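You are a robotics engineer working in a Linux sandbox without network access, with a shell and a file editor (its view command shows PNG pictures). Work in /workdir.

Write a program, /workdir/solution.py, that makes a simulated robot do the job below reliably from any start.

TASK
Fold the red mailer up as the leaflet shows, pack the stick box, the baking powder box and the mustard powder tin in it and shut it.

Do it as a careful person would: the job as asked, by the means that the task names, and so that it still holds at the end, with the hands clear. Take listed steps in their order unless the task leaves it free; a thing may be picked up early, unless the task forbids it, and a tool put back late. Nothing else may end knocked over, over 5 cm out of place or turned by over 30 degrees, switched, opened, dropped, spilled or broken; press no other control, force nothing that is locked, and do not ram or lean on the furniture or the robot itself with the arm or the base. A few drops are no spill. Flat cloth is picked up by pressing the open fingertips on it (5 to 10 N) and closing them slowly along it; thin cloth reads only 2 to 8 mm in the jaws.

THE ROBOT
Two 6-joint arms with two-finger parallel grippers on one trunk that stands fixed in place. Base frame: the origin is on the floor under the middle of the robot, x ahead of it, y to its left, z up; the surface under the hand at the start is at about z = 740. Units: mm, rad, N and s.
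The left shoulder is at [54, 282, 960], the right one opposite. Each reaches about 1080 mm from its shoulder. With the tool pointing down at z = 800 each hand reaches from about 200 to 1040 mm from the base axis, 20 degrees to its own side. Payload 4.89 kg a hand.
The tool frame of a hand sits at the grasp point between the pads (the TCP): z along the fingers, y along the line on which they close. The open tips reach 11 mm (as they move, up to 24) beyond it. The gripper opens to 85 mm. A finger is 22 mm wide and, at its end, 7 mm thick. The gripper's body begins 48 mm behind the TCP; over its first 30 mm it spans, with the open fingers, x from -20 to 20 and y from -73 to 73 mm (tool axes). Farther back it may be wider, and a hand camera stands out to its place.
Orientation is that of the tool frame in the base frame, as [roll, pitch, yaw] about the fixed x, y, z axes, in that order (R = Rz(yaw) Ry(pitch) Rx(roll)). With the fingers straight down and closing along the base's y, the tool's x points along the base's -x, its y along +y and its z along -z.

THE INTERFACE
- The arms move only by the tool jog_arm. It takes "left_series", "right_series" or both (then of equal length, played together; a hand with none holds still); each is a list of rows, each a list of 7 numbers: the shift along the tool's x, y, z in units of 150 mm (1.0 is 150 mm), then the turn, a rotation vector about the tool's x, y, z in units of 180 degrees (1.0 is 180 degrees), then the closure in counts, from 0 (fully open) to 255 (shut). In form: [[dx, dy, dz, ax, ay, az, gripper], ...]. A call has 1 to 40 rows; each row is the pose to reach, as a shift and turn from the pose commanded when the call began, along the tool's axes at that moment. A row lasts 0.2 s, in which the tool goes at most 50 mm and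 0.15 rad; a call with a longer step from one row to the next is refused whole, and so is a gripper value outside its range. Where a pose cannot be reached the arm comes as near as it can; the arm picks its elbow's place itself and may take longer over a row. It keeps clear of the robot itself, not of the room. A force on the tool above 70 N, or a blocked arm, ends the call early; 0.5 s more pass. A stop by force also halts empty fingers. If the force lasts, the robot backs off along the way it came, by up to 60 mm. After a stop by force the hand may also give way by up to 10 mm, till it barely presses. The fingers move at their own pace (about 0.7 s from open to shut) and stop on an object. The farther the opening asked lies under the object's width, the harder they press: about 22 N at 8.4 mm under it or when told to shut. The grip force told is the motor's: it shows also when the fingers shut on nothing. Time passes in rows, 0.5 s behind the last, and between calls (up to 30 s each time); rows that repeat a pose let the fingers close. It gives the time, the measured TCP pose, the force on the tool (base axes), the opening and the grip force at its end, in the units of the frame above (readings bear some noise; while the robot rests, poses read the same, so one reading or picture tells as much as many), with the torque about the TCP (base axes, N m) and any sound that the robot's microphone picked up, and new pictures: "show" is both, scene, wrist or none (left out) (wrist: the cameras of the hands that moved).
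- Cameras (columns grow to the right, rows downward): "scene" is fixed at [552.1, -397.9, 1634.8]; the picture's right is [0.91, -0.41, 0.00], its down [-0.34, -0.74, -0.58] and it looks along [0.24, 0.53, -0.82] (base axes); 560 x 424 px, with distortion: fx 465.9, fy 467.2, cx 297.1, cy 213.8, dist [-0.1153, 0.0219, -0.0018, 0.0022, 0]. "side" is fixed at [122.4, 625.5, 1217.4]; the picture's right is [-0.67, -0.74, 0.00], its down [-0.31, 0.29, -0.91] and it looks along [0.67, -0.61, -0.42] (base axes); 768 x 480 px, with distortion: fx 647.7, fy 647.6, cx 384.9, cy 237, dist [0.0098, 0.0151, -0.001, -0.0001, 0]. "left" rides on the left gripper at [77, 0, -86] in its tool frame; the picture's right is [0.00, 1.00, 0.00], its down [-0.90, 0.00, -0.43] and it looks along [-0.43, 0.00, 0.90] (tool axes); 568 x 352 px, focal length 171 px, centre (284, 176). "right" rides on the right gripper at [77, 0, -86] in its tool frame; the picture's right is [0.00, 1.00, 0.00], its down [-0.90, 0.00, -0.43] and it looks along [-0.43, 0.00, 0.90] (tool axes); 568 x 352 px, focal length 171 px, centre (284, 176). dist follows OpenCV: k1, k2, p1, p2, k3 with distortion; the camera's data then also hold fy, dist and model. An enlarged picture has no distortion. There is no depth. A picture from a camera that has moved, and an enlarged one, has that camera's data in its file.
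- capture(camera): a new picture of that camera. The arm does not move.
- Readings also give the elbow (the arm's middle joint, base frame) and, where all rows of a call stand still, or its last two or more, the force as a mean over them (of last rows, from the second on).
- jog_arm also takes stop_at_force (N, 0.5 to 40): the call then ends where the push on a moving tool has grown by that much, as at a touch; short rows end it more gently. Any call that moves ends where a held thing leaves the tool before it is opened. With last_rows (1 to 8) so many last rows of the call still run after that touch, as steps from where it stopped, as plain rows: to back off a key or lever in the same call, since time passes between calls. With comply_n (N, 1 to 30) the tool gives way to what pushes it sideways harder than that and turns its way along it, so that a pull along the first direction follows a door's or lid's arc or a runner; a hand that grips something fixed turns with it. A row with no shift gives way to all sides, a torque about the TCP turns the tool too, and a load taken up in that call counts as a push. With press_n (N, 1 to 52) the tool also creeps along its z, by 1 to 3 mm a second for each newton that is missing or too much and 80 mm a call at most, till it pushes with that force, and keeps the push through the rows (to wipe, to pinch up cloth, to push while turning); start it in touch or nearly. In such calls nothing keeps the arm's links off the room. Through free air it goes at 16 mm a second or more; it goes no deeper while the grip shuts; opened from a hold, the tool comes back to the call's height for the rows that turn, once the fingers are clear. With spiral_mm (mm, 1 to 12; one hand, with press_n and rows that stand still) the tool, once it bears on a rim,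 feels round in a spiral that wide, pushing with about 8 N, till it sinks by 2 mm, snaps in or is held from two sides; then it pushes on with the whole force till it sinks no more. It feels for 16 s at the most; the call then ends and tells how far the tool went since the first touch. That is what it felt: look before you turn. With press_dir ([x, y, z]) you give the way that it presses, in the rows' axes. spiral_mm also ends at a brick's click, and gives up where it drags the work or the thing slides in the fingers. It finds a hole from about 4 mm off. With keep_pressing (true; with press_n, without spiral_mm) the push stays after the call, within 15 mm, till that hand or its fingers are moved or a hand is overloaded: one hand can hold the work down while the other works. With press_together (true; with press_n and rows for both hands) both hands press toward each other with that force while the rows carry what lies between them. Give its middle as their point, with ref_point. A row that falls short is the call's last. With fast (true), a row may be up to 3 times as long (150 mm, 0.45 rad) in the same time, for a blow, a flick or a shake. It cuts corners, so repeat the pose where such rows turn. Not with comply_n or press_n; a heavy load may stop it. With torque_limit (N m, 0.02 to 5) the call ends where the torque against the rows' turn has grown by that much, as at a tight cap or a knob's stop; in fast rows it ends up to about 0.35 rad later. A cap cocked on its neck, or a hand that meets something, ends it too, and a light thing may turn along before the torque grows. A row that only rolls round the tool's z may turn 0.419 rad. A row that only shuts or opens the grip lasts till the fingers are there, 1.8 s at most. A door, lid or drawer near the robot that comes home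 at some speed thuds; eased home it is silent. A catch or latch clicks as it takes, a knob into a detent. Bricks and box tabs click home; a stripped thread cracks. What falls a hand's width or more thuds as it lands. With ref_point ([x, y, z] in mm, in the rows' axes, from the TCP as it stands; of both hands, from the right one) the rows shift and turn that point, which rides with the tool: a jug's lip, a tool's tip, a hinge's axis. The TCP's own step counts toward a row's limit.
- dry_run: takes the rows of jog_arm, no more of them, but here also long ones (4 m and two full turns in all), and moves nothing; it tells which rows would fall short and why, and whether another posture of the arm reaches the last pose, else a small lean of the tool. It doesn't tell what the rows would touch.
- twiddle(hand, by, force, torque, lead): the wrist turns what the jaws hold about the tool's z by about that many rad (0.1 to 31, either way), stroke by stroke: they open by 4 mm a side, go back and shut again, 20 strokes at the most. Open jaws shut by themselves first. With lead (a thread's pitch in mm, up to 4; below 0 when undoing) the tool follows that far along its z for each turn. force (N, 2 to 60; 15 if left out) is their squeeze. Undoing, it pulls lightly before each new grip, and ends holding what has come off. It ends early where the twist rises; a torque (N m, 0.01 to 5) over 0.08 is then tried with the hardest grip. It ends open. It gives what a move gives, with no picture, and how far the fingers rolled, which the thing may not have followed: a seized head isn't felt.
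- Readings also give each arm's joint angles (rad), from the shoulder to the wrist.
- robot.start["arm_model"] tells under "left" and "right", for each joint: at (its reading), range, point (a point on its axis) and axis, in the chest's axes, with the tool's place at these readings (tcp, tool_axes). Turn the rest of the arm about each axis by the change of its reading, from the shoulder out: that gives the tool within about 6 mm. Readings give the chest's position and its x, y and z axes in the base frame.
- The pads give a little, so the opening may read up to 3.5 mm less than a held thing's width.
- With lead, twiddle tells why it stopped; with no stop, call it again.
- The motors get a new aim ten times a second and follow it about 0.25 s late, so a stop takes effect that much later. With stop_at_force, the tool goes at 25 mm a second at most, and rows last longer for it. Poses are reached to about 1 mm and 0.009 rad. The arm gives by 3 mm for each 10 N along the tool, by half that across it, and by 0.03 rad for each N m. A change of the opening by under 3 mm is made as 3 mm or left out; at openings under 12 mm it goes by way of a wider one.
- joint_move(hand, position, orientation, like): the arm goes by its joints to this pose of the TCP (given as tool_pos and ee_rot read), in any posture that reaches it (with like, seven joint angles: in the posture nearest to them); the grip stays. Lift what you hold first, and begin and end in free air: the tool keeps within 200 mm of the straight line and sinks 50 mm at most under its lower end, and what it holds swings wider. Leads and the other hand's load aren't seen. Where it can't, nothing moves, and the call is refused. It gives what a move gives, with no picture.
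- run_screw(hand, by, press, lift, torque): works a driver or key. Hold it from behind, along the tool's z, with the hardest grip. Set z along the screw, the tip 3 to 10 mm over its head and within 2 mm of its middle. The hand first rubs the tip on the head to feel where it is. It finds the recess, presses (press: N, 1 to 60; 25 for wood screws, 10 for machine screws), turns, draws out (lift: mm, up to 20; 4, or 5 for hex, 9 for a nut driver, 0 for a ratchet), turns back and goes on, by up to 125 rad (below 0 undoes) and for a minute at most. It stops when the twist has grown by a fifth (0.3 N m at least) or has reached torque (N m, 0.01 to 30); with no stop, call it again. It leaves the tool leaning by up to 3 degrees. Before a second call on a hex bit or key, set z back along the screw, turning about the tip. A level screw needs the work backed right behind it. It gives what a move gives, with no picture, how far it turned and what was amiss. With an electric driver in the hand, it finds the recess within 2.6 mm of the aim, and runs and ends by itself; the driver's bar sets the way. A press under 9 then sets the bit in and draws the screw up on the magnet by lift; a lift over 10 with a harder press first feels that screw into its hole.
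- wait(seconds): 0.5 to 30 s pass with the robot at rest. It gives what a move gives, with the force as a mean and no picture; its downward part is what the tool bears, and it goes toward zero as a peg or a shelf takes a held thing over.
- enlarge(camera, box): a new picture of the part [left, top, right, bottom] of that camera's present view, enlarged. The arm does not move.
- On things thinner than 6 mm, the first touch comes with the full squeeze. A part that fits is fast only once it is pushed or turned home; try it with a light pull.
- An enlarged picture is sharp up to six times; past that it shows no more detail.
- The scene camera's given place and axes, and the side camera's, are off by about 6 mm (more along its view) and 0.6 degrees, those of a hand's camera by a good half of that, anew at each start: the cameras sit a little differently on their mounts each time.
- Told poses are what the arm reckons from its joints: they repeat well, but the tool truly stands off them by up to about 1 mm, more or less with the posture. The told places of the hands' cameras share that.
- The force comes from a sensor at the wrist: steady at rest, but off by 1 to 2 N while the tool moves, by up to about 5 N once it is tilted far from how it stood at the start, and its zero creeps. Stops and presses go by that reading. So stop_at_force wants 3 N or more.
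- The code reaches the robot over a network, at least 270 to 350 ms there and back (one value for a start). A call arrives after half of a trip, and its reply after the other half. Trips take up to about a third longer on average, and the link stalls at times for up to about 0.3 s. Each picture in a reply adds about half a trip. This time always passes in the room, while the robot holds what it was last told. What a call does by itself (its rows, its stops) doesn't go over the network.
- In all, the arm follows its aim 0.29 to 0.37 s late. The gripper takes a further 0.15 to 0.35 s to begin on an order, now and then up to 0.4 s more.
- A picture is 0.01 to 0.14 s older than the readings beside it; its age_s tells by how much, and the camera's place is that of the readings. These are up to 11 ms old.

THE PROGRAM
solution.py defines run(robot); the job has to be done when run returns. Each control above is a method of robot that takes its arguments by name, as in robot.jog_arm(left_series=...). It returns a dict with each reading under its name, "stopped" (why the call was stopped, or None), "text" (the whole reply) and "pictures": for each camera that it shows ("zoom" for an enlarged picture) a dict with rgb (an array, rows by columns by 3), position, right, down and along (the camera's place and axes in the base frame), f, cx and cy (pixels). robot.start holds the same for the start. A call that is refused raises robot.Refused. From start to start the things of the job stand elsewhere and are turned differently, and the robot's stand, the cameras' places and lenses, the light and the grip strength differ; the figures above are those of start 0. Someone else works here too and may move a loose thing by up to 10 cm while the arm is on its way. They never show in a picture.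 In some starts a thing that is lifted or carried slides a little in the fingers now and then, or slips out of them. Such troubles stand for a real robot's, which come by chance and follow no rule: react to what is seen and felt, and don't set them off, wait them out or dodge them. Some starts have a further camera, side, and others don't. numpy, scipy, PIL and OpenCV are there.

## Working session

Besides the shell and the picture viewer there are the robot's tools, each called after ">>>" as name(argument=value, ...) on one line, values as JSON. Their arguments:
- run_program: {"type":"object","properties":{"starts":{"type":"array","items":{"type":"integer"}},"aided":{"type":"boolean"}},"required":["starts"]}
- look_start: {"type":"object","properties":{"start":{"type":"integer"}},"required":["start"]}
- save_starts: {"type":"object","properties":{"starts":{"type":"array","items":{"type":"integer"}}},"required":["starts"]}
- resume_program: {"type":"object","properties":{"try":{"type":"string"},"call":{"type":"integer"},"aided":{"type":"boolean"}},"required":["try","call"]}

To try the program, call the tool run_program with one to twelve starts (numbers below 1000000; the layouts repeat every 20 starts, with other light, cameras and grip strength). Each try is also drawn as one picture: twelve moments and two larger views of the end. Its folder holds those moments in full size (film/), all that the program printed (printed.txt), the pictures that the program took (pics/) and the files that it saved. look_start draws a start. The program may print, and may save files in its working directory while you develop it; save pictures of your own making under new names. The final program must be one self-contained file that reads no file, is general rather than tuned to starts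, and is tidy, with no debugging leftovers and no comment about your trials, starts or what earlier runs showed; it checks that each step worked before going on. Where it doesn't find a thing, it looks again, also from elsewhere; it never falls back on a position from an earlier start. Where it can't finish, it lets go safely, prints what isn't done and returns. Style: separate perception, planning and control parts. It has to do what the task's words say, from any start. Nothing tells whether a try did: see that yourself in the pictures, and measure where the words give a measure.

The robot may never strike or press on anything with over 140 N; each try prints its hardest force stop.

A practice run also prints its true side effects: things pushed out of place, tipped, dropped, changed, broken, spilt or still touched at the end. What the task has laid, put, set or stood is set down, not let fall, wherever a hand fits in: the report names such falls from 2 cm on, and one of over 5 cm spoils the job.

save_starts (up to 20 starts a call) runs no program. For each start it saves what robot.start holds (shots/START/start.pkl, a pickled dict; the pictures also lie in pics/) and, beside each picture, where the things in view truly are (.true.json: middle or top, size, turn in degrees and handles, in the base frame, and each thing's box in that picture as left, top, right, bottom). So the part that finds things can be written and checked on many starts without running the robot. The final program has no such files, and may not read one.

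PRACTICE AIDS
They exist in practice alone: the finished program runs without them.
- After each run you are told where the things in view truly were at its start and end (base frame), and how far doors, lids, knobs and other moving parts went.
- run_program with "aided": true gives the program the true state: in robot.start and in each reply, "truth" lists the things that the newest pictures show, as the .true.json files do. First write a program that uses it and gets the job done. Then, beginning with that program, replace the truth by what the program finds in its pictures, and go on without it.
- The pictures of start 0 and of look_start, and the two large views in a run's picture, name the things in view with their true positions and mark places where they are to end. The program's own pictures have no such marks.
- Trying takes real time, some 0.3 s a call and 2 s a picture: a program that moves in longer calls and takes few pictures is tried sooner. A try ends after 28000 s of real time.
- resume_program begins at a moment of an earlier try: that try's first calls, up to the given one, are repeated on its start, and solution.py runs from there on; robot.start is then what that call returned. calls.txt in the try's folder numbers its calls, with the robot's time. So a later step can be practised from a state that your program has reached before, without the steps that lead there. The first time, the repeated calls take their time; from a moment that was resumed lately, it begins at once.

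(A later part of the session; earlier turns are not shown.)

```bash
cd /workdir && cat src/e_planning.py
```

```text
# ======================================================================================
# Planning
# ======================================================================================
# Poses on the mailer are planned in its frame and for its right side; mirrored() gives the left side's.

WING, FRONT_EAR, BACK_EAR, OUTER, TOP, INNER = ((name, 1) for name in ("wing", "front ear", "back ear", "outer", "top", "inner"))
WALLS_UP = {name: 90 for name in ("front", "back", FRONT_EAR, BACK_EAR, OUTER, TOP, INNER)}
DOWN = leaning(0, 0, -EX)


def sided(name, side):
    return name if isinstance(name, str) else (name[0], name[1] * side)


def fingertips_at(point, R, width=0):
    return Pose(point - tip_reach(width) * R[:, 2], R, width)


def standing(point, R, height, width=0):
    """The fingertips over a point, their lowest corner at this height."""
    return fingertips_at(vec(*point[:2], height - (tip_corners(width) @ R.T)[:, 2].min()), R, width)


def touching(name, angles, point, R, inside=False):
    """The shut fingertips against the outside of a panel, or against its inside."""
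    normal = panel_axes(name, angles)[:, 2] * (1 if inside else -1)
    return fingertips_at(on_panel(name, angles, *point, CARD * inside) - normal * (tip_corners(0) @ R.T @ normal).min(), R)


def gaze(target, R, distance):
    """The pose in which the hand's camera has a target clear of the open fingers."""
    return Pose(target - R @ (distance * unit([-0.18, 0, 1]) + CAMERA_PLACE), R, MAX_OPENING)


def lookouts(frame, side):
    """Poses from which the arm on a side of the robot (+1: left) sees the whole mailer."""
    return [gaze(frame.point((0, 50, 30)) + 40 * side * EY, leaning(lean, 180 - side * towards, heading(180 - side * camera)), distance)
            for lean, towards, camera, distance in ((32, 65, 0, 350), (42, 30, -90, 350), (25, 80, 0, 420), (30, 0, 0, 380),
                                                    (45, 60, 0, 330), (15, 45, -45, 400))]


def thing_lookouts(arm, place):
    home = np.degrees(np.arctan2(*(arm.foot - place)[1::-1]))
    return [gaze(place, leaning(lean, home + towards, heading(home + camera)), 240)
            for lean, towards, camera in ((0, 0, 0), (30, 0, 0), (30, 60, 60), (30, -60, -60), (20, 0, 90), (20, 0, -90), (45, 0, 0))]


def calibration_poses(arm, table, frame):
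    """Looks at the blank with the hand leaning and turned in many ways, and from near and far."""
    side, middle = -arm.inward, frame.point((0, 60, 0))
    poses = [gaze(middle + vec(*offset, 0), leaning(lean, 180 - side * towards, heading(180 - side * camera)), distance)
             for offset, lean, towards, camera, distance in (
                 ((0, 0), 5, 0, 90, 380), ((-40, 60 * side), 35, 0, 90, 260), ((0, 0), 30, 90, 0, 360), ((-60, 0), 0, 0, 0, 220),
                 ((0, 0), 30, 0, 0, 400), ((0, 0), 35, 0, -90, 340), ((-40, 60 * side), 10, 0, -90, 240))]
    return [pose for pose in poses if min(arm.margin(pose), room(arm.balls(pose), table)) > 10]


def around(points, by):
    return np.vstack([points + by * vec(x, y, 0) for x, y in product((1, -1), repeat=2)])


def apart(a, b):
    """How far two frames lie apart, at the size of the blank."""
    return np.linalg.norm(a.origin - b.origin) + 150 * abs(wrap(a.yaw - b.yaw))


# A flat flap is pried up by friction on its cut edge, while the other hand presses on the anchor.
Flap = namedtuple("Flap", "name edge push most rest anchor press")
FRONT_FLAP = Flap("front", (25, FRONT_END), 22, 124, 61, (15, 15), 45)
WING_FLAP = Flap(WING, (WING_END, 189), 14, 105, 54, (30, 190), 40)
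INNER_FLAP = Flap(INNER, (INNER_END, -10), 13, 145, 72, (-18, 0), 40)


def flap_angles(flap, angle):
    return {TOP: min(angle / 2, 12), INNER: angle - min(angle / 2, 12)} if flap.name == INNER else {flap.name: angle}


def flap_point(flap, radius):
    """The point of a flap that lies in line with its edge point, this far from the crease."""
    panel, edge = PANELS[flap.name], vec(*flap.edge, 0)
    return (edge + (radius - (edge - (*panel.hinge, 0)) @ panel.outward) * panel.outward)[:2]


def prying(flap, camera):
    """Ways of the upright, shut fingers: up with the flat edge; clear of it; under the raised edge and over; away."""
    outward = PANELS[flap.name].outward
    R = axes(-EZ, camera * outward)

    def beside(angle, sink, out=0):
        edge = on_panel(flap.name, flap_angles(flap, angle), *flap.edge, 0)
        return fingertips_at(edge + (11 + out) * outward - min(sink, max(edge[2] - 1.5, 0)) * EZ, R)

    up = [beside(angle, np.interp(angle, (20, 50), (0, 4))) for angle in (*range(21), *range(23, 51, 3))]
    clear = [beside(50, -3, 6), beside(25, -24, 12)]
    under = [beside(0, -2, 5)] + [beside(angle, sink, -1.5) for angle, sink in ((18, 20), (26, 19), (36, 17), (50, 15), (65, 13), (80, 13))]
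    aside = 18 * FRONT * (flap is INNER_FLAP)  # clear of the lid's wing
    over = [shifted(touching(flap.name, flap_angles(flap, angle), flap_point(flap, 50), R), aside) for angle in np.linspace(92, flap.most, 4)]
    off = [fingertips_at(vec(*flap_point(flap, 45), height) + 11 * outward + aside, R) for height in (52, 110)]
    return up, clear, under + over, over[-2::-1] + off


def handle_grip(flap, camera):
    """The way down onto a raised flap, from above, ending where it is pinched upright."""
    outward = PANELS[flap.name].outward
    R = axes(-EZ, camera * np.cross(EZ, outward))
    height = 50 if flap is FRONT_FLAP else 46
    return [Pose(vec(*flap_point(flap, out), height + up), R, width)
            for out, up, width in ((17, 60, MAX_OPENING), (17, -14, MAX_OPENING), (6, -10, 50), (0, -4, 10))]


def room(balls, table):
    """How far these balls keep from the leaflet, which leans back from the end of the usable top."""
    return (table.back + 20 + 0.5 * (balls[:, 2] - table.level) - balls[:, 0] - balls[:, 3]).min()


def plan_prying(arms, table, frame, flaps):
    """The flap, side, hand and hand postures with the most room for prying the blank as it lies."""
    best, most = None, 0
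    for (flap, side), hand, camera in product(flaps, arms, (1, -1)):
        up, _, over, off = prying(flap, camera)
        poses = [frame.pose(mirrored(pose, side)) for pose in (up[0], over[-1], off[-1])]
        balls = np.vstack([arms[hand].balls(pose) for pose in poses])
        ease = min(room(balls, table), *map(arms[hand].margin, poses))
        if ease < 0 or not table.holds(frame.point(vec(side * flap.anchor[0], flap.anchor[1], 0)), 20):
            continue
        bent = Mailer(frame, {sided(flap.name, side): flap.most})
        for lean, towards, turn in product((35, 45), range(0, 360, 20), (90, -90)):
            holding = standing(flap.anchor, leaning(lean, towards, heading(towards + turn)), 5)
            placed, arm = frame.pose(mirrored(holding, side)), arms[other(hand)]
            margin = min(arm.margin(placed), arm.margin(withdrawn(placed, 60)))
            if margin > 0:
                others = arm.balls(placed)
                high = others[others[:, 2] > table.level + 35]
                score = min(ease, margin, room(others, table), gap(balls, others) + 10, 45,
                            20 + 3 * (bent.distance(high[:, :3]) - high[:, 3]).min())
                score *= (1.5 if flap is FRONT_FLAP else 1) * (1.1 if camera > 0 else 1) * (1.15 if lean == 35 else 1)
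                score *= 1 + min(gap(balls, others), 100) / 1000
                if score > most:
                    best, most = (flap, side, hand, camera, holding.R), score
    if best is None:
        raise Trouble("no flap can be reached with both hands")
    return best


def working_frame(table):
    """Where the mailer is folded: between the arms, the lid away from the robot and short of the leaflet."""
    return Frame((min(max(590, table.front + 90), table.back - 300), 0, table.level), -np.pi / 2)


def drag_turns(mailer, goal):
    shortest = wrap(goal.yaw - mailer.frame.yaw)
    return [shortest] + [shortest - 2 * np.pi * np.sign(shortest)] * bool(abs(shortest) > 2.4)


def drag_frames(mailer, goal, table, turn, pull):
    """Frames that lead the blank to the goal, turning it about its middle and keeping it off the leaflet."""
    middle, corners = vec(0, 45, 0), mailer.frame.local(mailer.corners())
    a, b, frames = mailer.frame.point(middle), goal.point(middle), []
    for t in np.linspace(0, 1, 4 + int(abs(turn) / 0.1)):
        R = rot(EZ * (mailer.frame.yaw + t * turn))
        place = a + t * (b - a) - pull * np.sin(np.pi * t) * EX
        farthest = place[0] + ((corners - middle) @ R[0]).max()
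        place[0] -= max(0, farthest - max(table.back, mailer.corners()[:, 0].max() - 200 * t))
        frames.append(Frame(place - R @ middle, mailer.frame.yaw + t * turn))
    return frames


def plan_drag(arms, table, mailer, goal, flap, side):
    """The hand, its camera's side and the frames that take the blank farthest towards the goal by a raised flap."""
    best, most = None, 0
    for hand, camera, turn, pull in product(arms, (1, -1), drag_turns(mailer, goal), (0, 50, 100)):
        arm, way = arms[hand], [mirrored(pose, side) for pose in handle_grip(flap, camera)]
        frames, margins, spin = drag_frames(mailer, goal, table, turn, pull), [], arm.spin(mailer.frame.pose(way[-1]))
        for frame in frames:
            pose = frame.pose(way[-1])
            margin = min(arm.margin(pose), arm.margin(frame.pose(way[0])), room(arm.balls(pose), table))
            if margin < 0 or abs(arm.spin(pose) - spin) > 1 or not table.holds(frame.point(vec(0, 45, 0)), 50):
                break
            spin = arm.spin(pose)
            margins.append(margin)
        if len(margins) > 1:
            score = 1000 * len(margins) / len(frames) + min(*margins, 60) - pull / 10 - 5 * abs(turn)
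            if score > most:
                best, most = (hand, camera, frames[:len(margins)]), score
    if best is None:
        raise Trouble("the blank can't be drawn to the middle")
    return best


def wing_grip(back, wing, radius=25, width=0):
    """The fingers astride the raised wing, by which the lid and the back wall are lifted."""
    angles = {"back": back, WING: wing}
    R = panel_axes(WING, angles) @ axes(-EX, FRONT)
    return fingertips_at(on_panel(WING, angles, WING_X + radius, 189, CARD / 2), R, width)


def pushing_back_wall(angle):
    keys = np.array([(20, 60, 5, 70, 190), (45, 60, 22, 70, 190), (70, 58, 32, 70, 190),
                     (90, 55, 38, 65, 185), (120, 40, 35, 40, 138), (150, 30, 25, 20, 135)])
    lean, towards, x, y = (np.interp(angle, keys[:, 0], column) for column in keys.T[1:])
    return touching("lid", {"back": angle}, (x, y), leaning(lean, towards, -EX))


def pushing_front_wall(angle):
    R = leaning(np.interp(angle, (40, 90, 150), (40, 28, 15)), -75, FRONT)
    return touching("front", {"front": angle}, (-30, -WALL_Y - np.interp(angle, (40, 90), (54, 50))), R)


def pushing_ear(ear, angle):
    y = 1 if ear == BACK_EAR else -1
    R = leaning(np.interp(angle, (60, 160), (50, 44)), np.interp(angle, (60, 160), (0, -22 if y > 0 else 10)), FRONT)
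    point = EAR_X + np.interp(angle, (20, 70), (44, 37)), y * (WALL_Y + 13)
    return touching(ear, {"front": 80, "back": 80, ear: angle}, point, R)


def side_angles(outer, total, top):
    """The side's three creases, from the outer wall's angle and the inner wall's angle to the table."""
    return {OUTER: outer, TOP: top, INNER: total - outer - top}


def inner_wall_grip(outer, total, radius=64, width=0):
    angles = side_angles(outer, total, 6)
    R = axes(-panel_axes(INNER, angles)[:, 0] + 0.35 * EY, FRONT)
    return Pose(on_panel(INNER, angles, INNER_X + radius, -14, CARD / 2), R, width)


def rolling(outer, total):
    """One finger behind the outer wall and the other on the inner wall, which it rolls over the ears."""
    angles = side_angles(outer, total, np.interp(total, (240, 270), (11, 60)))
    a, b = on_panel(OUTER, angles, OUTER_X + 52, 5, 0), on_panel(INNER, angles, INNER_X + 42, 5, 0)
    a[2] = min(a[2], b[2])
    width, lean = np.linalg.norm(b - a), min(np.arctan2(b[2] - a[2], a[0] - b[0]), np.radians(62))
    R = axes(-vec(np.sin(lean), -np.tan(np.radians(24)), np.cos(lean)), FRONT)
    return fingertips_at(a + width / 2 * vec(-np.cos(lean), 0, np.sin(lean)) - 11 * R[:, 0], R, width)


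def locking(height, width):
    """The fingers down over the doubled wall, so that the palm can press its tabs home."""
    return standing((EAR_X, 12), rolling(90, 260).R, height, 12)._replace(width=width)


def on_ears(front, back):
    """The open fingertips on both ears of a side, with the front and back wall at these angles."""
    angles = {"front": front, "back": back, FRONT_EAR: 86, BACK_EAR: 86}
    a, b = on_panel(FRONT_EAR, angles, 139, -110.5, CARD / 2), on_panel(BACK_EAR, angles, 129, 116, CARD / 2)
    return fingertips_at((a + b) / 2, leaning(14, -45, EX), min(b[1] - a[1] - 5, MAX_OPENING))


def wall_grip(width):
    return standing((EAR_X, -18), leaning(25, -90, FRONT), 46, 10)._replace(width=width)


def pushing_wing(lid, angle):
    towards = np.interp(angle, (0, 90, 170), (15, -20, -55))
    return touching(WING, {**WALLS_UP, "lid": lid, WING: angle}, (137, 185), leaning(50, towards, heading(towards - 90)))


def flattening_wing(lid, angle):
    R = leaning(40, np.interp(angle, (-50, 90), (-40, -100)), FRONT)
    return touching(WING, {**WALLS_UP, "lid": lid, WING: angle}, (135, 190), R, inside=True)


def tuck_grip(lid, tuck, radius=62, width=0):
    angles = {**WALLS_UP, "lid": lid, "tuck": tuck}
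    return Pose(on_panel("tuck", angles, 10, TUCK_Y + radius, CARD / 2), axes(-panel_axes("tuck", angles)[:, 1], EX), width)


def lowering_lid(lid, tuck, radius):
    """One fingertip on the tuck flap, this far from its crease, and the other behind the lid."""
    angles = {**WALLS_UP, "lid": lid, "tuck": tuck}
    lean = max(lid + tuck / 2 - 90, -5)
    R = leaning(lean, -90, EX)
    across, normal = np.cross(EX, R[:, 2]) * -1, -panel_axes("lid", angles)[:, 2]
    tip = on_panel("tuck", angles, 0, TUCK_Y + radius, 0)
    width = np.clip((tip - on_panel("lid", angles, 0, TUCK_Y, 0)) @ normal / (across @ normal), 30, 80)
    return fingertips_at(tip - across * (width / 2 + np.clip(0.45 * (90 - lid - tuck + lean), 0, 4.5)), R, width)


def tucking(lid, tuck, on_tuck, on_lid):
    """The fingertips on the tuck flap and on the lid, these distances from the crease between them."""
    angles = {**WALLS_UP, "lid": lid, "tuck": tuck}
    a, b = on_panel("lid", angles, 0, TUCK_Y - on_lid, 0), on_panel("tuck", angles, 0, TUCK_Y + on_tuck, 0)
    return fingertips_at((a + b) / 2, axes(np.cross(EX, b - a), EX), np.linalg.norm(b - a))


def pressing_lid(lid, width):
    """The rear fingertip on the lid and the other in front of the box."""
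    R = leaning(12, -90, EX)
    return fingertips_at(on_panel("lid", {**WALLS_UP, "lid": lid}, 0, TUCK_Y - 40, 0) - np.cross(EX, R[:, 2]) * width / 2, R, width)




# Each thing is gripped with the camera towards `turn` from its length and the wrist leaning away from the camera.
# It is set down with the tool axes R where the open fingers fit in, and then pushed to its place.
Packing = namedtuple("Packing", "thing turn lean spot R push")
Push = namedtuple("Push", "R width way start gap goal")  # the fingertips keep `gap` behind the thing's middle
PACKINGS = (Packing(STICK_BOX, 180, 12, (5, -1), leaning(12, 0, -EX), Push(leaning(8, 90, FRONT), 50, EY, -35, 29, 34)),
            Packing(POWDER_BOX, 270, 0, (5, -19), leaning(0, 0, FRONT), Push(leaning(0, 0, FRONT), 0, EX, -47, 46, 42)),
            Packing(TIN, 0, 0, (-35, -19), leaning(8, 0, FRONT), None))
OVERHEAD = [Pose(vec(x, y, z), leaning(0, 0, FRONT), MAX_OPENING) for x, y, z in ((0, 37, 220), (60, 0, 170), (-60, 0, 170), (0, -30, 150))]


def thing_grip(thing, frame, turn, lean, height):
    """The fingers shut on two sides of a thing, their lowest corner this high over its foot."""
    span = thing.length if turn % 180 == 90 else thing.width
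    return frame.pose(standing((0, 0), leaning(lean, turn + 180, heading(turn)), height, span))


def opened(grip, by=26):
    width = min(grip.width + by, MAX_OPENING)
    return withdrawn(grip, tip_reach(width) - tip_reach(grip.width), width)


def grip_ease(arm, table, mailer, others, grip):
    """The least room that a grip and the way down to it leave, in reach and to all that stands around."""
    balls, above = gripper_balls(opened(grip)), shifted(grip, 50 * EZ)
    around = [(thing_distance(thing, frame, balls[:, :3]) - balls[:, 3]).min() for thing, frame in others.items()]
    around.append((mailer.distance(balls[:, :3]) - balls[:, 3]).min())
    return min(arm.margin(grip), arm.margin(above), room(arm.balls(grip), table), 10 + 4 * min(around), 60)


def plan_packing_grip(arm, table, mailer, others, packing, frame):
    """The easiest grip from which a thing can be packed, or None."""
    turns = range(0, 360, 30) if packing.thing is TIN else (packing.turn, packing.turn + 180)
    grips = [thing_grip(packing.thing, frame, turn, packing.lean, 8) for turn in turns]
    grip = max(grips, key=lambda grip: grip_ease(arm, table, mailer, others, grip) - 3 * abs(arm.spin(grip)))
    return grip if grip_ease(arm, table, mailer, others, grip) > 0 else None


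def working_span(mailer, goal, table):
    """From where to where across the table the blank sweeps on its way to the goal, and the hands work there."""
    ys = [Mailer(frame).corners()[:, 1] for turn in drag_turns(mailer, goal) for frame in drag_frames(mailer, goal, table, turn, 0)]
    return min(np.min(ys) - 30, -300), max(np.max(ys) + 30, 300)


def intrusion(thing, frame, span):
    ys = thing_corners(thing, frame)[:, 1]
    return max(0, min(ys.max() - span[0], span[1] - ys.min()))


def plan_parking(arm, table, mailer, others, thing, frame, span):
    """The grip on a thing, a near spot outside the span that leaves room for the fingers, and the grip there."""
    grid = product(np.arange(table.front + 70, min(table.back - 60, 800), 20), np.arange(table.right + 55, table.left - 55, 10))
    spots = [Frame((x, y, table.level), 0) for x, y in grid if y * arm.inward < 0]
    spots = [spot for spot in spots if all(thing_distance(name, at, spot.origin) > thing.length / 2 + 45 for name, at in others.items())]
    spots.sort(key=lambda spot: np.linalg.norm(spot.origin - frame.origin) + 20 * intrusion(thing, spot, span))
    turns = range(0, 360, 30 if thing is TIN else 90 if thing.length < MAX_OPENING else 180)
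    for spot, lean in product(spots[:20], (0, 15, 30, 40)):
        def best(frame, turns):
            grips = {turn: thing_grip(thing, frame, turn, lean, 4) for turn in turns}
            return max((grip_ease(arm, table, mailer, others, grip) - 3 * abs(arm.spin(grip)) - grip.width / 5, turn, grip)
                       for turn, grip in grips.items())
        ease, turn, take = best(frame, turns)
        if ease > -10 and grip_ease(arm, table, mailer, others, take) > 5:
            put = best(spot, turns if thing is TIN else (turn, turn + 180))[2]
            if grip_ease(arm, table, mailer, others, put) > 0:
                return take, spot, put
    raise Trouble(f"the {thing.name} can't be moved aside")


def pushing_thing(push, place, along, height=9):
    """The pushing fingertips in line with a thing at this place in the box, this far along the way of the push."""
    return standing(place + (along - place @ push.way) * push.way, push.R, height, push.width)


def over_the_base(frame, at, margin=0):
    return bool(np.all(np.abs(frame.local(at.origin)[:2]) - margin < (EAR_X, WALL_Y)))


def fits_in(thing, frame):
    """Whether a thing at this place in the mailer's frame leaves room for the wings and the tuck flap."""
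    return bool(np.all((thing_corners(thing, frame) > PACKING_SPACE[0]) & (thing_corners(thing, frame) < PACKING_SPACE[1])))
```

```bash
cd /workdir && cat src/f_control.py
```

```text
# ======================================================================================
# Control
# ======================================================================================

class Hands:
    """Moves the two hands along poses given in the base frame, and takes their pictures."""

    def __init__(self, robot):
        self.robot, self.readings = robot, dict(robot.start)
        self.arms = {hand: Arm(model, robot.start["chest position"]) for hand, model in robot.start["arm_model"].items()}
        self.aim = {hand: self.measured(hand)._replace(width=min(self.opening(hand), MAX_OPENING)) for hand in self.arms}
        self.clicks = 0
        self.readings.update(size=robot.start["pictures"]["left"]["rgb"].shape[:2], f=robot.start["pictures"]["left"]["f"])

    def measured(self, hand):
        R = Rotation.from_euler("xyz", self.readings[hand + "_ee_rot"]).as_matrix()
        return Pose(vec(*self.readings[hand + "_tool_pos"]), R)

    def force(self, hand):
        return vec(*self.readings[hand + "_wrist_force"])

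    def opening(self, hand):
        return self.readings[hand + "_gripper_width"]

    def sync(self, hand, share=1.0):
        """Go on from where the hand really is, or from so far towards it."""
        aim, real = self.aim[hand], self.measured(hand)
        self.aim[hand] = Pose(aim.p + share * (real.p - aim.p), aim.R @ rot(share * rotvec(aim.R.T @ real.R)), aim.width)

    def rows(self, paths, step, turn):
        """The paths cut into rows that are short enough, with the opening changing evenly on the way."""
        last, rows = {hand: self.aim[hand] for hand in paths}, []
        for poses in zip(*paths.values()):
            ends = {hand: pose if pose.width is not None else pose._replace(width=last[hand].width)
                    for hand, pose in zip(paths, poses)}
            turns = {hand: rotvec(last[hand].R.T @ ends[hand].R) for hand in paths}
            count = int(np.ceil(max(max(np.linalg.norm(ends[hand].p - last[hand].p) / step,
                                        np.linalg.norm(turns[hand]) / turn, 1) for hand in paths) - 1e-6))
            for t in np.arange(1, count + 1) / count:
                rows.append({hand: Pose(a.p + t * (ends[hand].p - a.p), a.R @ rot(t * turns[hand]),
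                                        a.width + t * (ends[hand].width - a.width)) for hand, a in last.items()})
            last = ends
        return rows

    def _distance(self, row):
        return max(np.linalg.norm(pose.p - self.aim[hand].p) + 200 * np.linalg.norm(rotvec(pose.R.T @ self.aim[hand].R))
                   + abs(pose.width - self.opening(hand)) / 4 for hand, pose in row.items())

    def follow(self, paths, step=40, turn=0.14, carrying=False, **options):
        """Play paths ({hand: poses}) together. Tells whether a touch that was asked for, or a lost load, ended them."""
        rows, interruptions = self.rows(paths, step, turn), 0
        while rows:
            batch = rows[:40]
            while any(np.linalg.norm(rotvec(self.aim[hand].R.T @ row[hand].R)) > 2.8 for row in batch for hand in row):
                batch = batch[:-1]
            series = {}
            for hand in paths:
                start = self.aim[hand]
                series[hand + "_series"] = [[*map(float, (row[hand].p - start.p) @ start.R / 150),
                                             *map(float, rotvec(start.R.T @ row[hand].R) / np.pi),
                                             int(round(np.clip(255 - 3 * row[hand].width, 0, 255)))] for row in batch]
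            reply = self.robot.jog_arm(**series, **options)
            self.readings.update(reply)
            self.clicks += sum(line.count("click") for line in reply["text"].splitlines() if line.startswith("heard"))
            self.aim.update(batch[-1])
            rows, stop, short = rows[len(batch):], reply["stopped"], "short by" in reply["text"]
            if stop or short or "press_n" in options:
                for hand in paths:
                    self.sync(hand)
            if stop and ("as was asked" in stop or carrying and "left the tool" in stop):
                return True
            if stop and "left the tool" in stop and interruptions < 4:
                # Card that springs off the fingers ends a call like a thing that is lost: go on from here.
                interruptions += 1
                reached = min(range(len(batch)), key=lambda i: self._distance(batch[i]))
                for hand in paths:
                    self.aim[hand] = self.aim[hand]._replace(width=batch[reached][hand].width)
                rest = batch[min(reached + 1, len(batch) - 1):] + rows
                rows = self.rows({hand: [row[hand] for row in rest] for hand in paths}, step, turn)
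            elif stop:
                raise Trouble(stop)
            elif short and self._distance({hand: pose._replace(width=self.opening(hand)) for hand, pose in batch[-1].items()}) > 15:
                raise Trouble("a pose is out of reach")
        return False

    def move(self, hand, *poses, **options):
        return self.follow({hand: poses}, **options)

    def set_opening(self, hand, width):
        self.move(hand, *[self.aim[hand]._replace(width=width)] * 2)

    def press(self, hand, newtons, direction=-EZ, rows=4, width=None, by=np.zeros(3), **options):
        pose = shifted(self.aim[hand], by, width)
        self.move(hand, *[pose] * rows, press_n=newtons, press_dir=list(map(float, unit(direction) @ pose.R)), **options)

    def route(self, hand, goal, height=0):
        """Poses that lead up to a height, across with the last joint staying in its range, and down to the goal."""
        arm, start = self.arms[hand], self.aim[hand]
        a, b = (Pose(vec(*pose.p[:2], max(pose.p[2], height)), pose.R) for pose in (start, goal))
        across = []
        for t in np.linspace(0, 1, 9)[1:]:
            p, z = a.p + t * (b.p - a.p), unit((1 - t) * a.R[:, 2] + t * b.R[:, 2])
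            width = None if goal.width is None else start.width + min(1, 2 * t) * (goal.width - start.width)
            across.append(Pose(p, arm.with_spin(p, z, (1 - t) * arm.spin(a) + t * arm.spin(b)), width))
        return [a] + across + [goal]

    def fly_both(self, goals, height=0):
        self.follow({hand: self.route(hand, goal, height) for hand, goal in goals.items()}, step=45)

    def picture(self, hand, points=None):
        """A picture from a hand's camera, of all that it sees or enlarged to what holds these points."""
        pose = self.measured(hand)
        height, width = self.readings["size"]
        box = np.array([0, 0, width, height], float)
        if points is not None:
            seen = ((points - pose.p) @ pose.R - CAMERA_PLACE) @ CAMERA_AXES.T
            pixels = self.readings["f"] * seen[:, :2] / np.maximum(seen[:, 2:], 30) + box[2:] / 2
            low, high = np.clip(pixels.min(0), 0, box[2:]), np.clip(pixels.max(0), 0, box[2:])
            half = box[2:] / 2 * np.clip(((high - low + 16) / box[2:]).max(), 0.2, 1)
            middle = np.clip((low + high) / 2, half, box[2:] - half)
            box = np.r_[middle - half, middle + half]
        return self.robot.enlarge(camera=hand, box=[int(v) for v in box])["pictures"]["zoom"], pose




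Hold = namedtuple("Hold", "name width lift back")  # what a hand holds, and the opening and way by which it lets go


class Bench:
    """What is known of the table, the mailer and the things, and the hands' ways of looking at and handling them."""

    def __init__(self, robot):
        self.hands = Hands(robot)
        self.arms = self.hands.arms
        self.white = {hand: table_white(robot.start["pictures"][hand], TABLE_LEVEL) for hand in self.arms}
        self.errors = {hand: np.zeros(6) for hand in self.arms}
        self.table = self.mailer = None
        self.things = {}
        self.holds = {}

    def angle(self, name, side=1):
        return self.mailer.angles[sided(name, side)]

    def expect(self, angles, side=1):
        self.mailer = self.mailer.folded({sided(name, side): angle for name, angle in angles.items()})

    def placed(self, pose, side=1):
        return self.mailer.frame.pose(mirrored(pose, side))

    def others(self, thing):
        return {name: frame for name, frame in self.things.items() if name is not thing}

    # ---- moving

    def clearances(self, hand, pose):
        """The room to the card, to things on the table, to the leaflet, to the other arm and to the arm's limits."""
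        balls = self.arms[hand].balls(pose)
        others = self.arms[other(hand)].balls(self.hands.aim[other(hand)])
        return vec((self.mailer.distance(balls[:, :3]) - balls[:, 3]).min(),
                   (balls[:, 2] - balls[:, 3]).min() - TABLE_LEVEL - THING_HEIGHT,
                   room(balls, self.table), gap(balls, others), self.arms[hand].margin(pose))

    def travel(self, hand, goal):
        """Let go of what the hand holds and go to a pose by the lowest route that is clear."""
        self.release(hand)
        ends = self.hands.aim[hand], goal._replace(width=self.hands.aim[hand].width if goal.width is None else goal.width)
        if np.linalg.norm(ends[0].p - goal.p) < 2 and np.allclose(ends[0].R, goal.R, atol=0.01) and ends[0].width == ends[1].width:
            return
        at_ends = [self.clearances(hand, end) for end in ends]

        def spare(pose):
            wanted = [free + 0.25 * np.linalg.norm(pose.p - end.p) for end, free in zip(ends, at_ends)]
            return (self.clearances(hand, pose) - np.minimum(np.minimum(*wanted), 20)).min() + 4

        best, most = None, -np.inf
        for height in (0, 70, 120, 170, 230, 290, 350):
            route = self.hands.route(hand, ends[1], TABLE_LEVEL + height)
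            least = min(spare(row[hand]) for row in self.hands.rows({hand: route}, 20, 0.2))
            if least > most:
                best, most = route, least
            if least >= 0:
                break
        self.hands.move(hand, *best, step=45)
        self.hands.sync(hand, 0.5)

    def rest(self, hand):
        self.travel(hand, Pose(vec(450, -480 * self.arms[hand].inward, TABLE_LEVEL + 340), DOWN))

    def work(self, side, poses, **options):
        """Move a side's hand along poses that are planned on the mailer."""
        return self.hands.move(HANDS[side], *[self.placed(pose, side) for pose in poses], **options)

    def reach(self, side, pose):
        self.travel(HANDS[side], self.placed(pose, side))

    def draw_back(self, hand, by, width=None):
        if width is not None:
            self.hands.set_opening(hand, width)
        self.hands.move(hand, withdrawn(self.hands.aim[hand], by))

    # ---- looking

    def view(self, hand, points=None):
        view = View(hand, *self.hands.picture(hand, points), self.white[hand], self.errors[hand])
        view.hide(self.arms[other(hand)].balls(self.hands.aim[other(hand)]))
        return view

    def survey(self, offset=0):
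        """Pictures of the whole table from high above."""
        views = []
        for x in (520 + offset, 740 + offset):
            self.hands.fly_both({hand: Pose(vec(x, -(260 + offset) * arm.inward, TABLE_LEVEL + 440), DOWN, MAX_OPENING)
                                 for hand, arm in self.arms.items()}, TABLE_LEVEL + 340)
            views += [self.view(hand) for hand in self.arms]
        return views

    def calibrate(self, hand):
        """Find a camera's mounting error and the blank's place from pictures of it taken from all round."""
        self.rest(other(hand))
        views = []
        for pose in calibration_poses(self.arms[hand], self.table, self.mailer.frame):
            self.travel(hand, pose)
            views.append(self.view(hand, around(self.mailer.corners(), 10)))
        start = fit_silhouette(views[0], self.mailer, (), 30)
        fit = fit_edges(views, start, np.r_[20, 20, 0, 5, np.zeros(len(HINGES))], np.zeros(6),
                        (4, 4, 4, 0.5, 0.5, 0.5), (24, 14, 8, 4, 4, 2.5, 2.5))
        if support(fit) < 0.65:
            raise Trouble("the pictures of the blank don't agree")
        self.mailer, self.errors[hand] = fit.mailer, fit.error

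    def look(self, hand, loose=(), wander=8, otherwise=None):
        """Measure anew where the mailer lies and how its loose creases stand, from further places if need be.

        `otherwise` is a second guess at the mailer, for a move that may have gone either way."""
        poses = lookouts(self.mailer.frame, -self.arms[hand].inward)
        for pose in [pose for pose in poses if self.clearances(hand, pose).min() > 5]:
            self.travel(hand, pose)
            view = self.view(hand, around(self.mailer.corners(), 2 * wander))
            if self.locate(view, loose, wander, otherwise):
                return
            wander = max(50, 2 * wander)
        raise Trouble("the mailer isn't to be made out")

    def locate(self, view, loose=(), wander=8, otherwise=None):
        fit = locate_mailer(view, [self.mailer] + [otherwise] * bool(otherwise), loose, self.errors[view.hand], wander)
        good = support(fit) > 0.6 and mismatch(view, fit.mailer) < 0.05
        if good:
            self.mailer = fit.mailer
        return good

    def glance(self, hand, thing, radius, level=TABLE_LEVEL):
        """Look for a thing near its last place from where the hand is. Tells whether it was seen."""
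        last = self.things[thing].origin
        fits = find_thing(self.view(hand, around(last[None], radius + thing.length / 2)), thing, level)
        fits = [frame for overlap, frame in fits if overlap > 0.78 and np.linalg.norm(frame.origin - last) < radius]
        if fits:
            self.things[thing] = fits[0]
        return bool(fits)

    def hand_for(self, thing):
        return "left" if self.things[thing].origin[1] > 0 else "right"

    def sight(self, thing):
        """Look at a thing from near by, from further sides if need be. Tells whether it was seen."""
        hand = self.hand_for(thing)
        poses = [pose for pose in thing_lookouts(self.arms[hand], self.things[thing].origin) if self.clearances(hand, pose).min() > 10]
        for pose in poses[:4]:
            self.travel(hand, pose)
            if self.glance(hand, thing, 130):
                return True
        return False

    def search(self, thing, views=None):
        """Find a thing anywhere on the table."""
        for offset in (0, -70, 70):
            for frame in candidates(views or self.survey(offset), thing, self.table)[:3]:
                self.things[thing] = frame
                if self.sight(thing):
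                    return
            self.things.pop(thing, None)
            views = None
        raise Trouble(f"the {thing.name} isn't to be found")

    # ---- holding the mailer

    def holds_by(self, hand, name):
        return hand in self.holds and self.holds[hand].name == name

    def hold_down(self, hand, name, pose, newtons, back=60):
        """Press the card on the table with the shut fingertips. Tells whether the hold is a new one."""
        if self.holds_by(hand, name):
            return False
        self.travel(hand, withdrawn(pose, back))
        self.hands.move(hand, pose)
        free = self.hands.force(hand)
        self.holds[hand] = Hold(name, None, 30, back)
        self.hands.press(hand, newtons, rows=8)
        strain = (self.hands.force(hand) - free) * (0.25, 0.25, 0)
        self.hands.press(hand, newtons, rows=5, by=strain, keep_pressing=True)
        return True

    def hold_wall(self, side, grip):
        """Pinch a finished side wall. Tells whether the hold is a new one."""
        hand = HANDS[side]
        if self.holds_by(hand, "wall"):
            return False
        self.reach(side, withdrawn(grip._replace(width=30), 60))
        self.holds[hand] = Hold("wall", 24, 0, 80)
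        self.work(side, [grip._replace(width=30)], step=20)
        self.pinch(hand, "side wall", 6, 16)
        return True

    def pinch(self, hand, name, least, most):
        self.hands.set_opening(hand, 0)
        if not least <= self.hands.opening(hand) <= most:
            raise Trouble(f"the fingers missed the {name}")

    def release(self, hand):
        if hand in self.holds:
            hold = self.holds.pop(hand)
            if hold.width:
                self.hands.set_opening(hand, hold.width)
            if hold.lift:
                self.hands.move(hand, shifted(self.hands.aim[hand], hold.lift * EZ), step=15)
                self.hands.sync(hand)
            if hold.back:
                self.draw_back(hand, hold.back)

    def let_go(self, hand):
        """From wherever a step has ended: set down or let go what the hand holds, and take it up and away."""
        self.hands.sync(hand)
        if hand in self.holds and self.holds[hand].name in THINGS:
            self.lower(hand, shifted(self.hands.aim[hand], -120 * EZ))
        elif hand not in self.holds and self.hands.aim[hand].width < 1 < self.hands.opening(hand):
            self.hands.set_opening(hand, min(self.hands.opening(hand) + 25, MAX_OPENING))
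        self.release(hand)
        if self.hands.aim[hand].p[2] < TABLE_LEVEL + 240:
            self.draw_back(hand, 70)

    # ---- handling things

    def carries(self, hand, span):
        return abs(self.hands.opening(hand) - span) < 5

    def pick(self, thing, plan):
        """Take a thing by the grip that plan(hand) gives for where it is last seen, just before the fingers go down."""
        if thing not in self.things or not self.sight(thing):
            self.search(thing)
        for _ in range(4):
            hand, seen = self.hand_for(thing), self.things[thing]
            self.travel(hand, shifted(opened(plan(hand)), 50 * EZ))
            if not self.glance(hand, thing, 130) and not self.sight(thing):
                self.search(thing)
            if np.linalg.norm(self.things[thing].origin - seen.origin) < 4:
                break
        grip = plan(hand)
        self.travel(hand, shifted(opened(grip), 35 * EZ))
        blocked = self.hands.move(hand, opened(grip), step=10, stop_at_force=6)
        if not blocked:
            self.hands.move(hand, grip._replace(width=0), grip._replace(width=0))
        if blocked or not self.carries(hand, grip.width):
            self.hands.set_opening(hand, opened(grip).width)
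            self.hands.move(hand, shifted(self.hands.aim[hand], 60 * EZ))
            raise Trouble(f"the fingers missed the {thing.name}")
        self.holds[hand] = Hold(thing, grip.width + 5, 60, 0)
        return hand, grip

    def carry(self, hand, span, *poses):
        lost = self.hands.move(hand, *[pose._replace(width=0) for pose in poses], step=30, carrying=True)
        thing = self.holds[hand].name
        self.things[thing] = Frame((*self.hands.aim[hand].p[:2], TABLE_LEVEL), 0)
        if lost or not self.carries(hand, span):
            self.holds[hand] = Hold(None, MAX_OPENING, 60, 0)
            raise Trouble(f"the {thing.name} slipped out of the fingers")

    def lower(self, hand, pose):
        """Lower what the hand holds till it bears. Tells how far above the pose that is."""
        self.hands.move(hand, shifted(pose, -3 * EZ, 0), step=6, stop_at_force=4)
        return self.hands.aim[hand].p[2] - pose.p[2]
```

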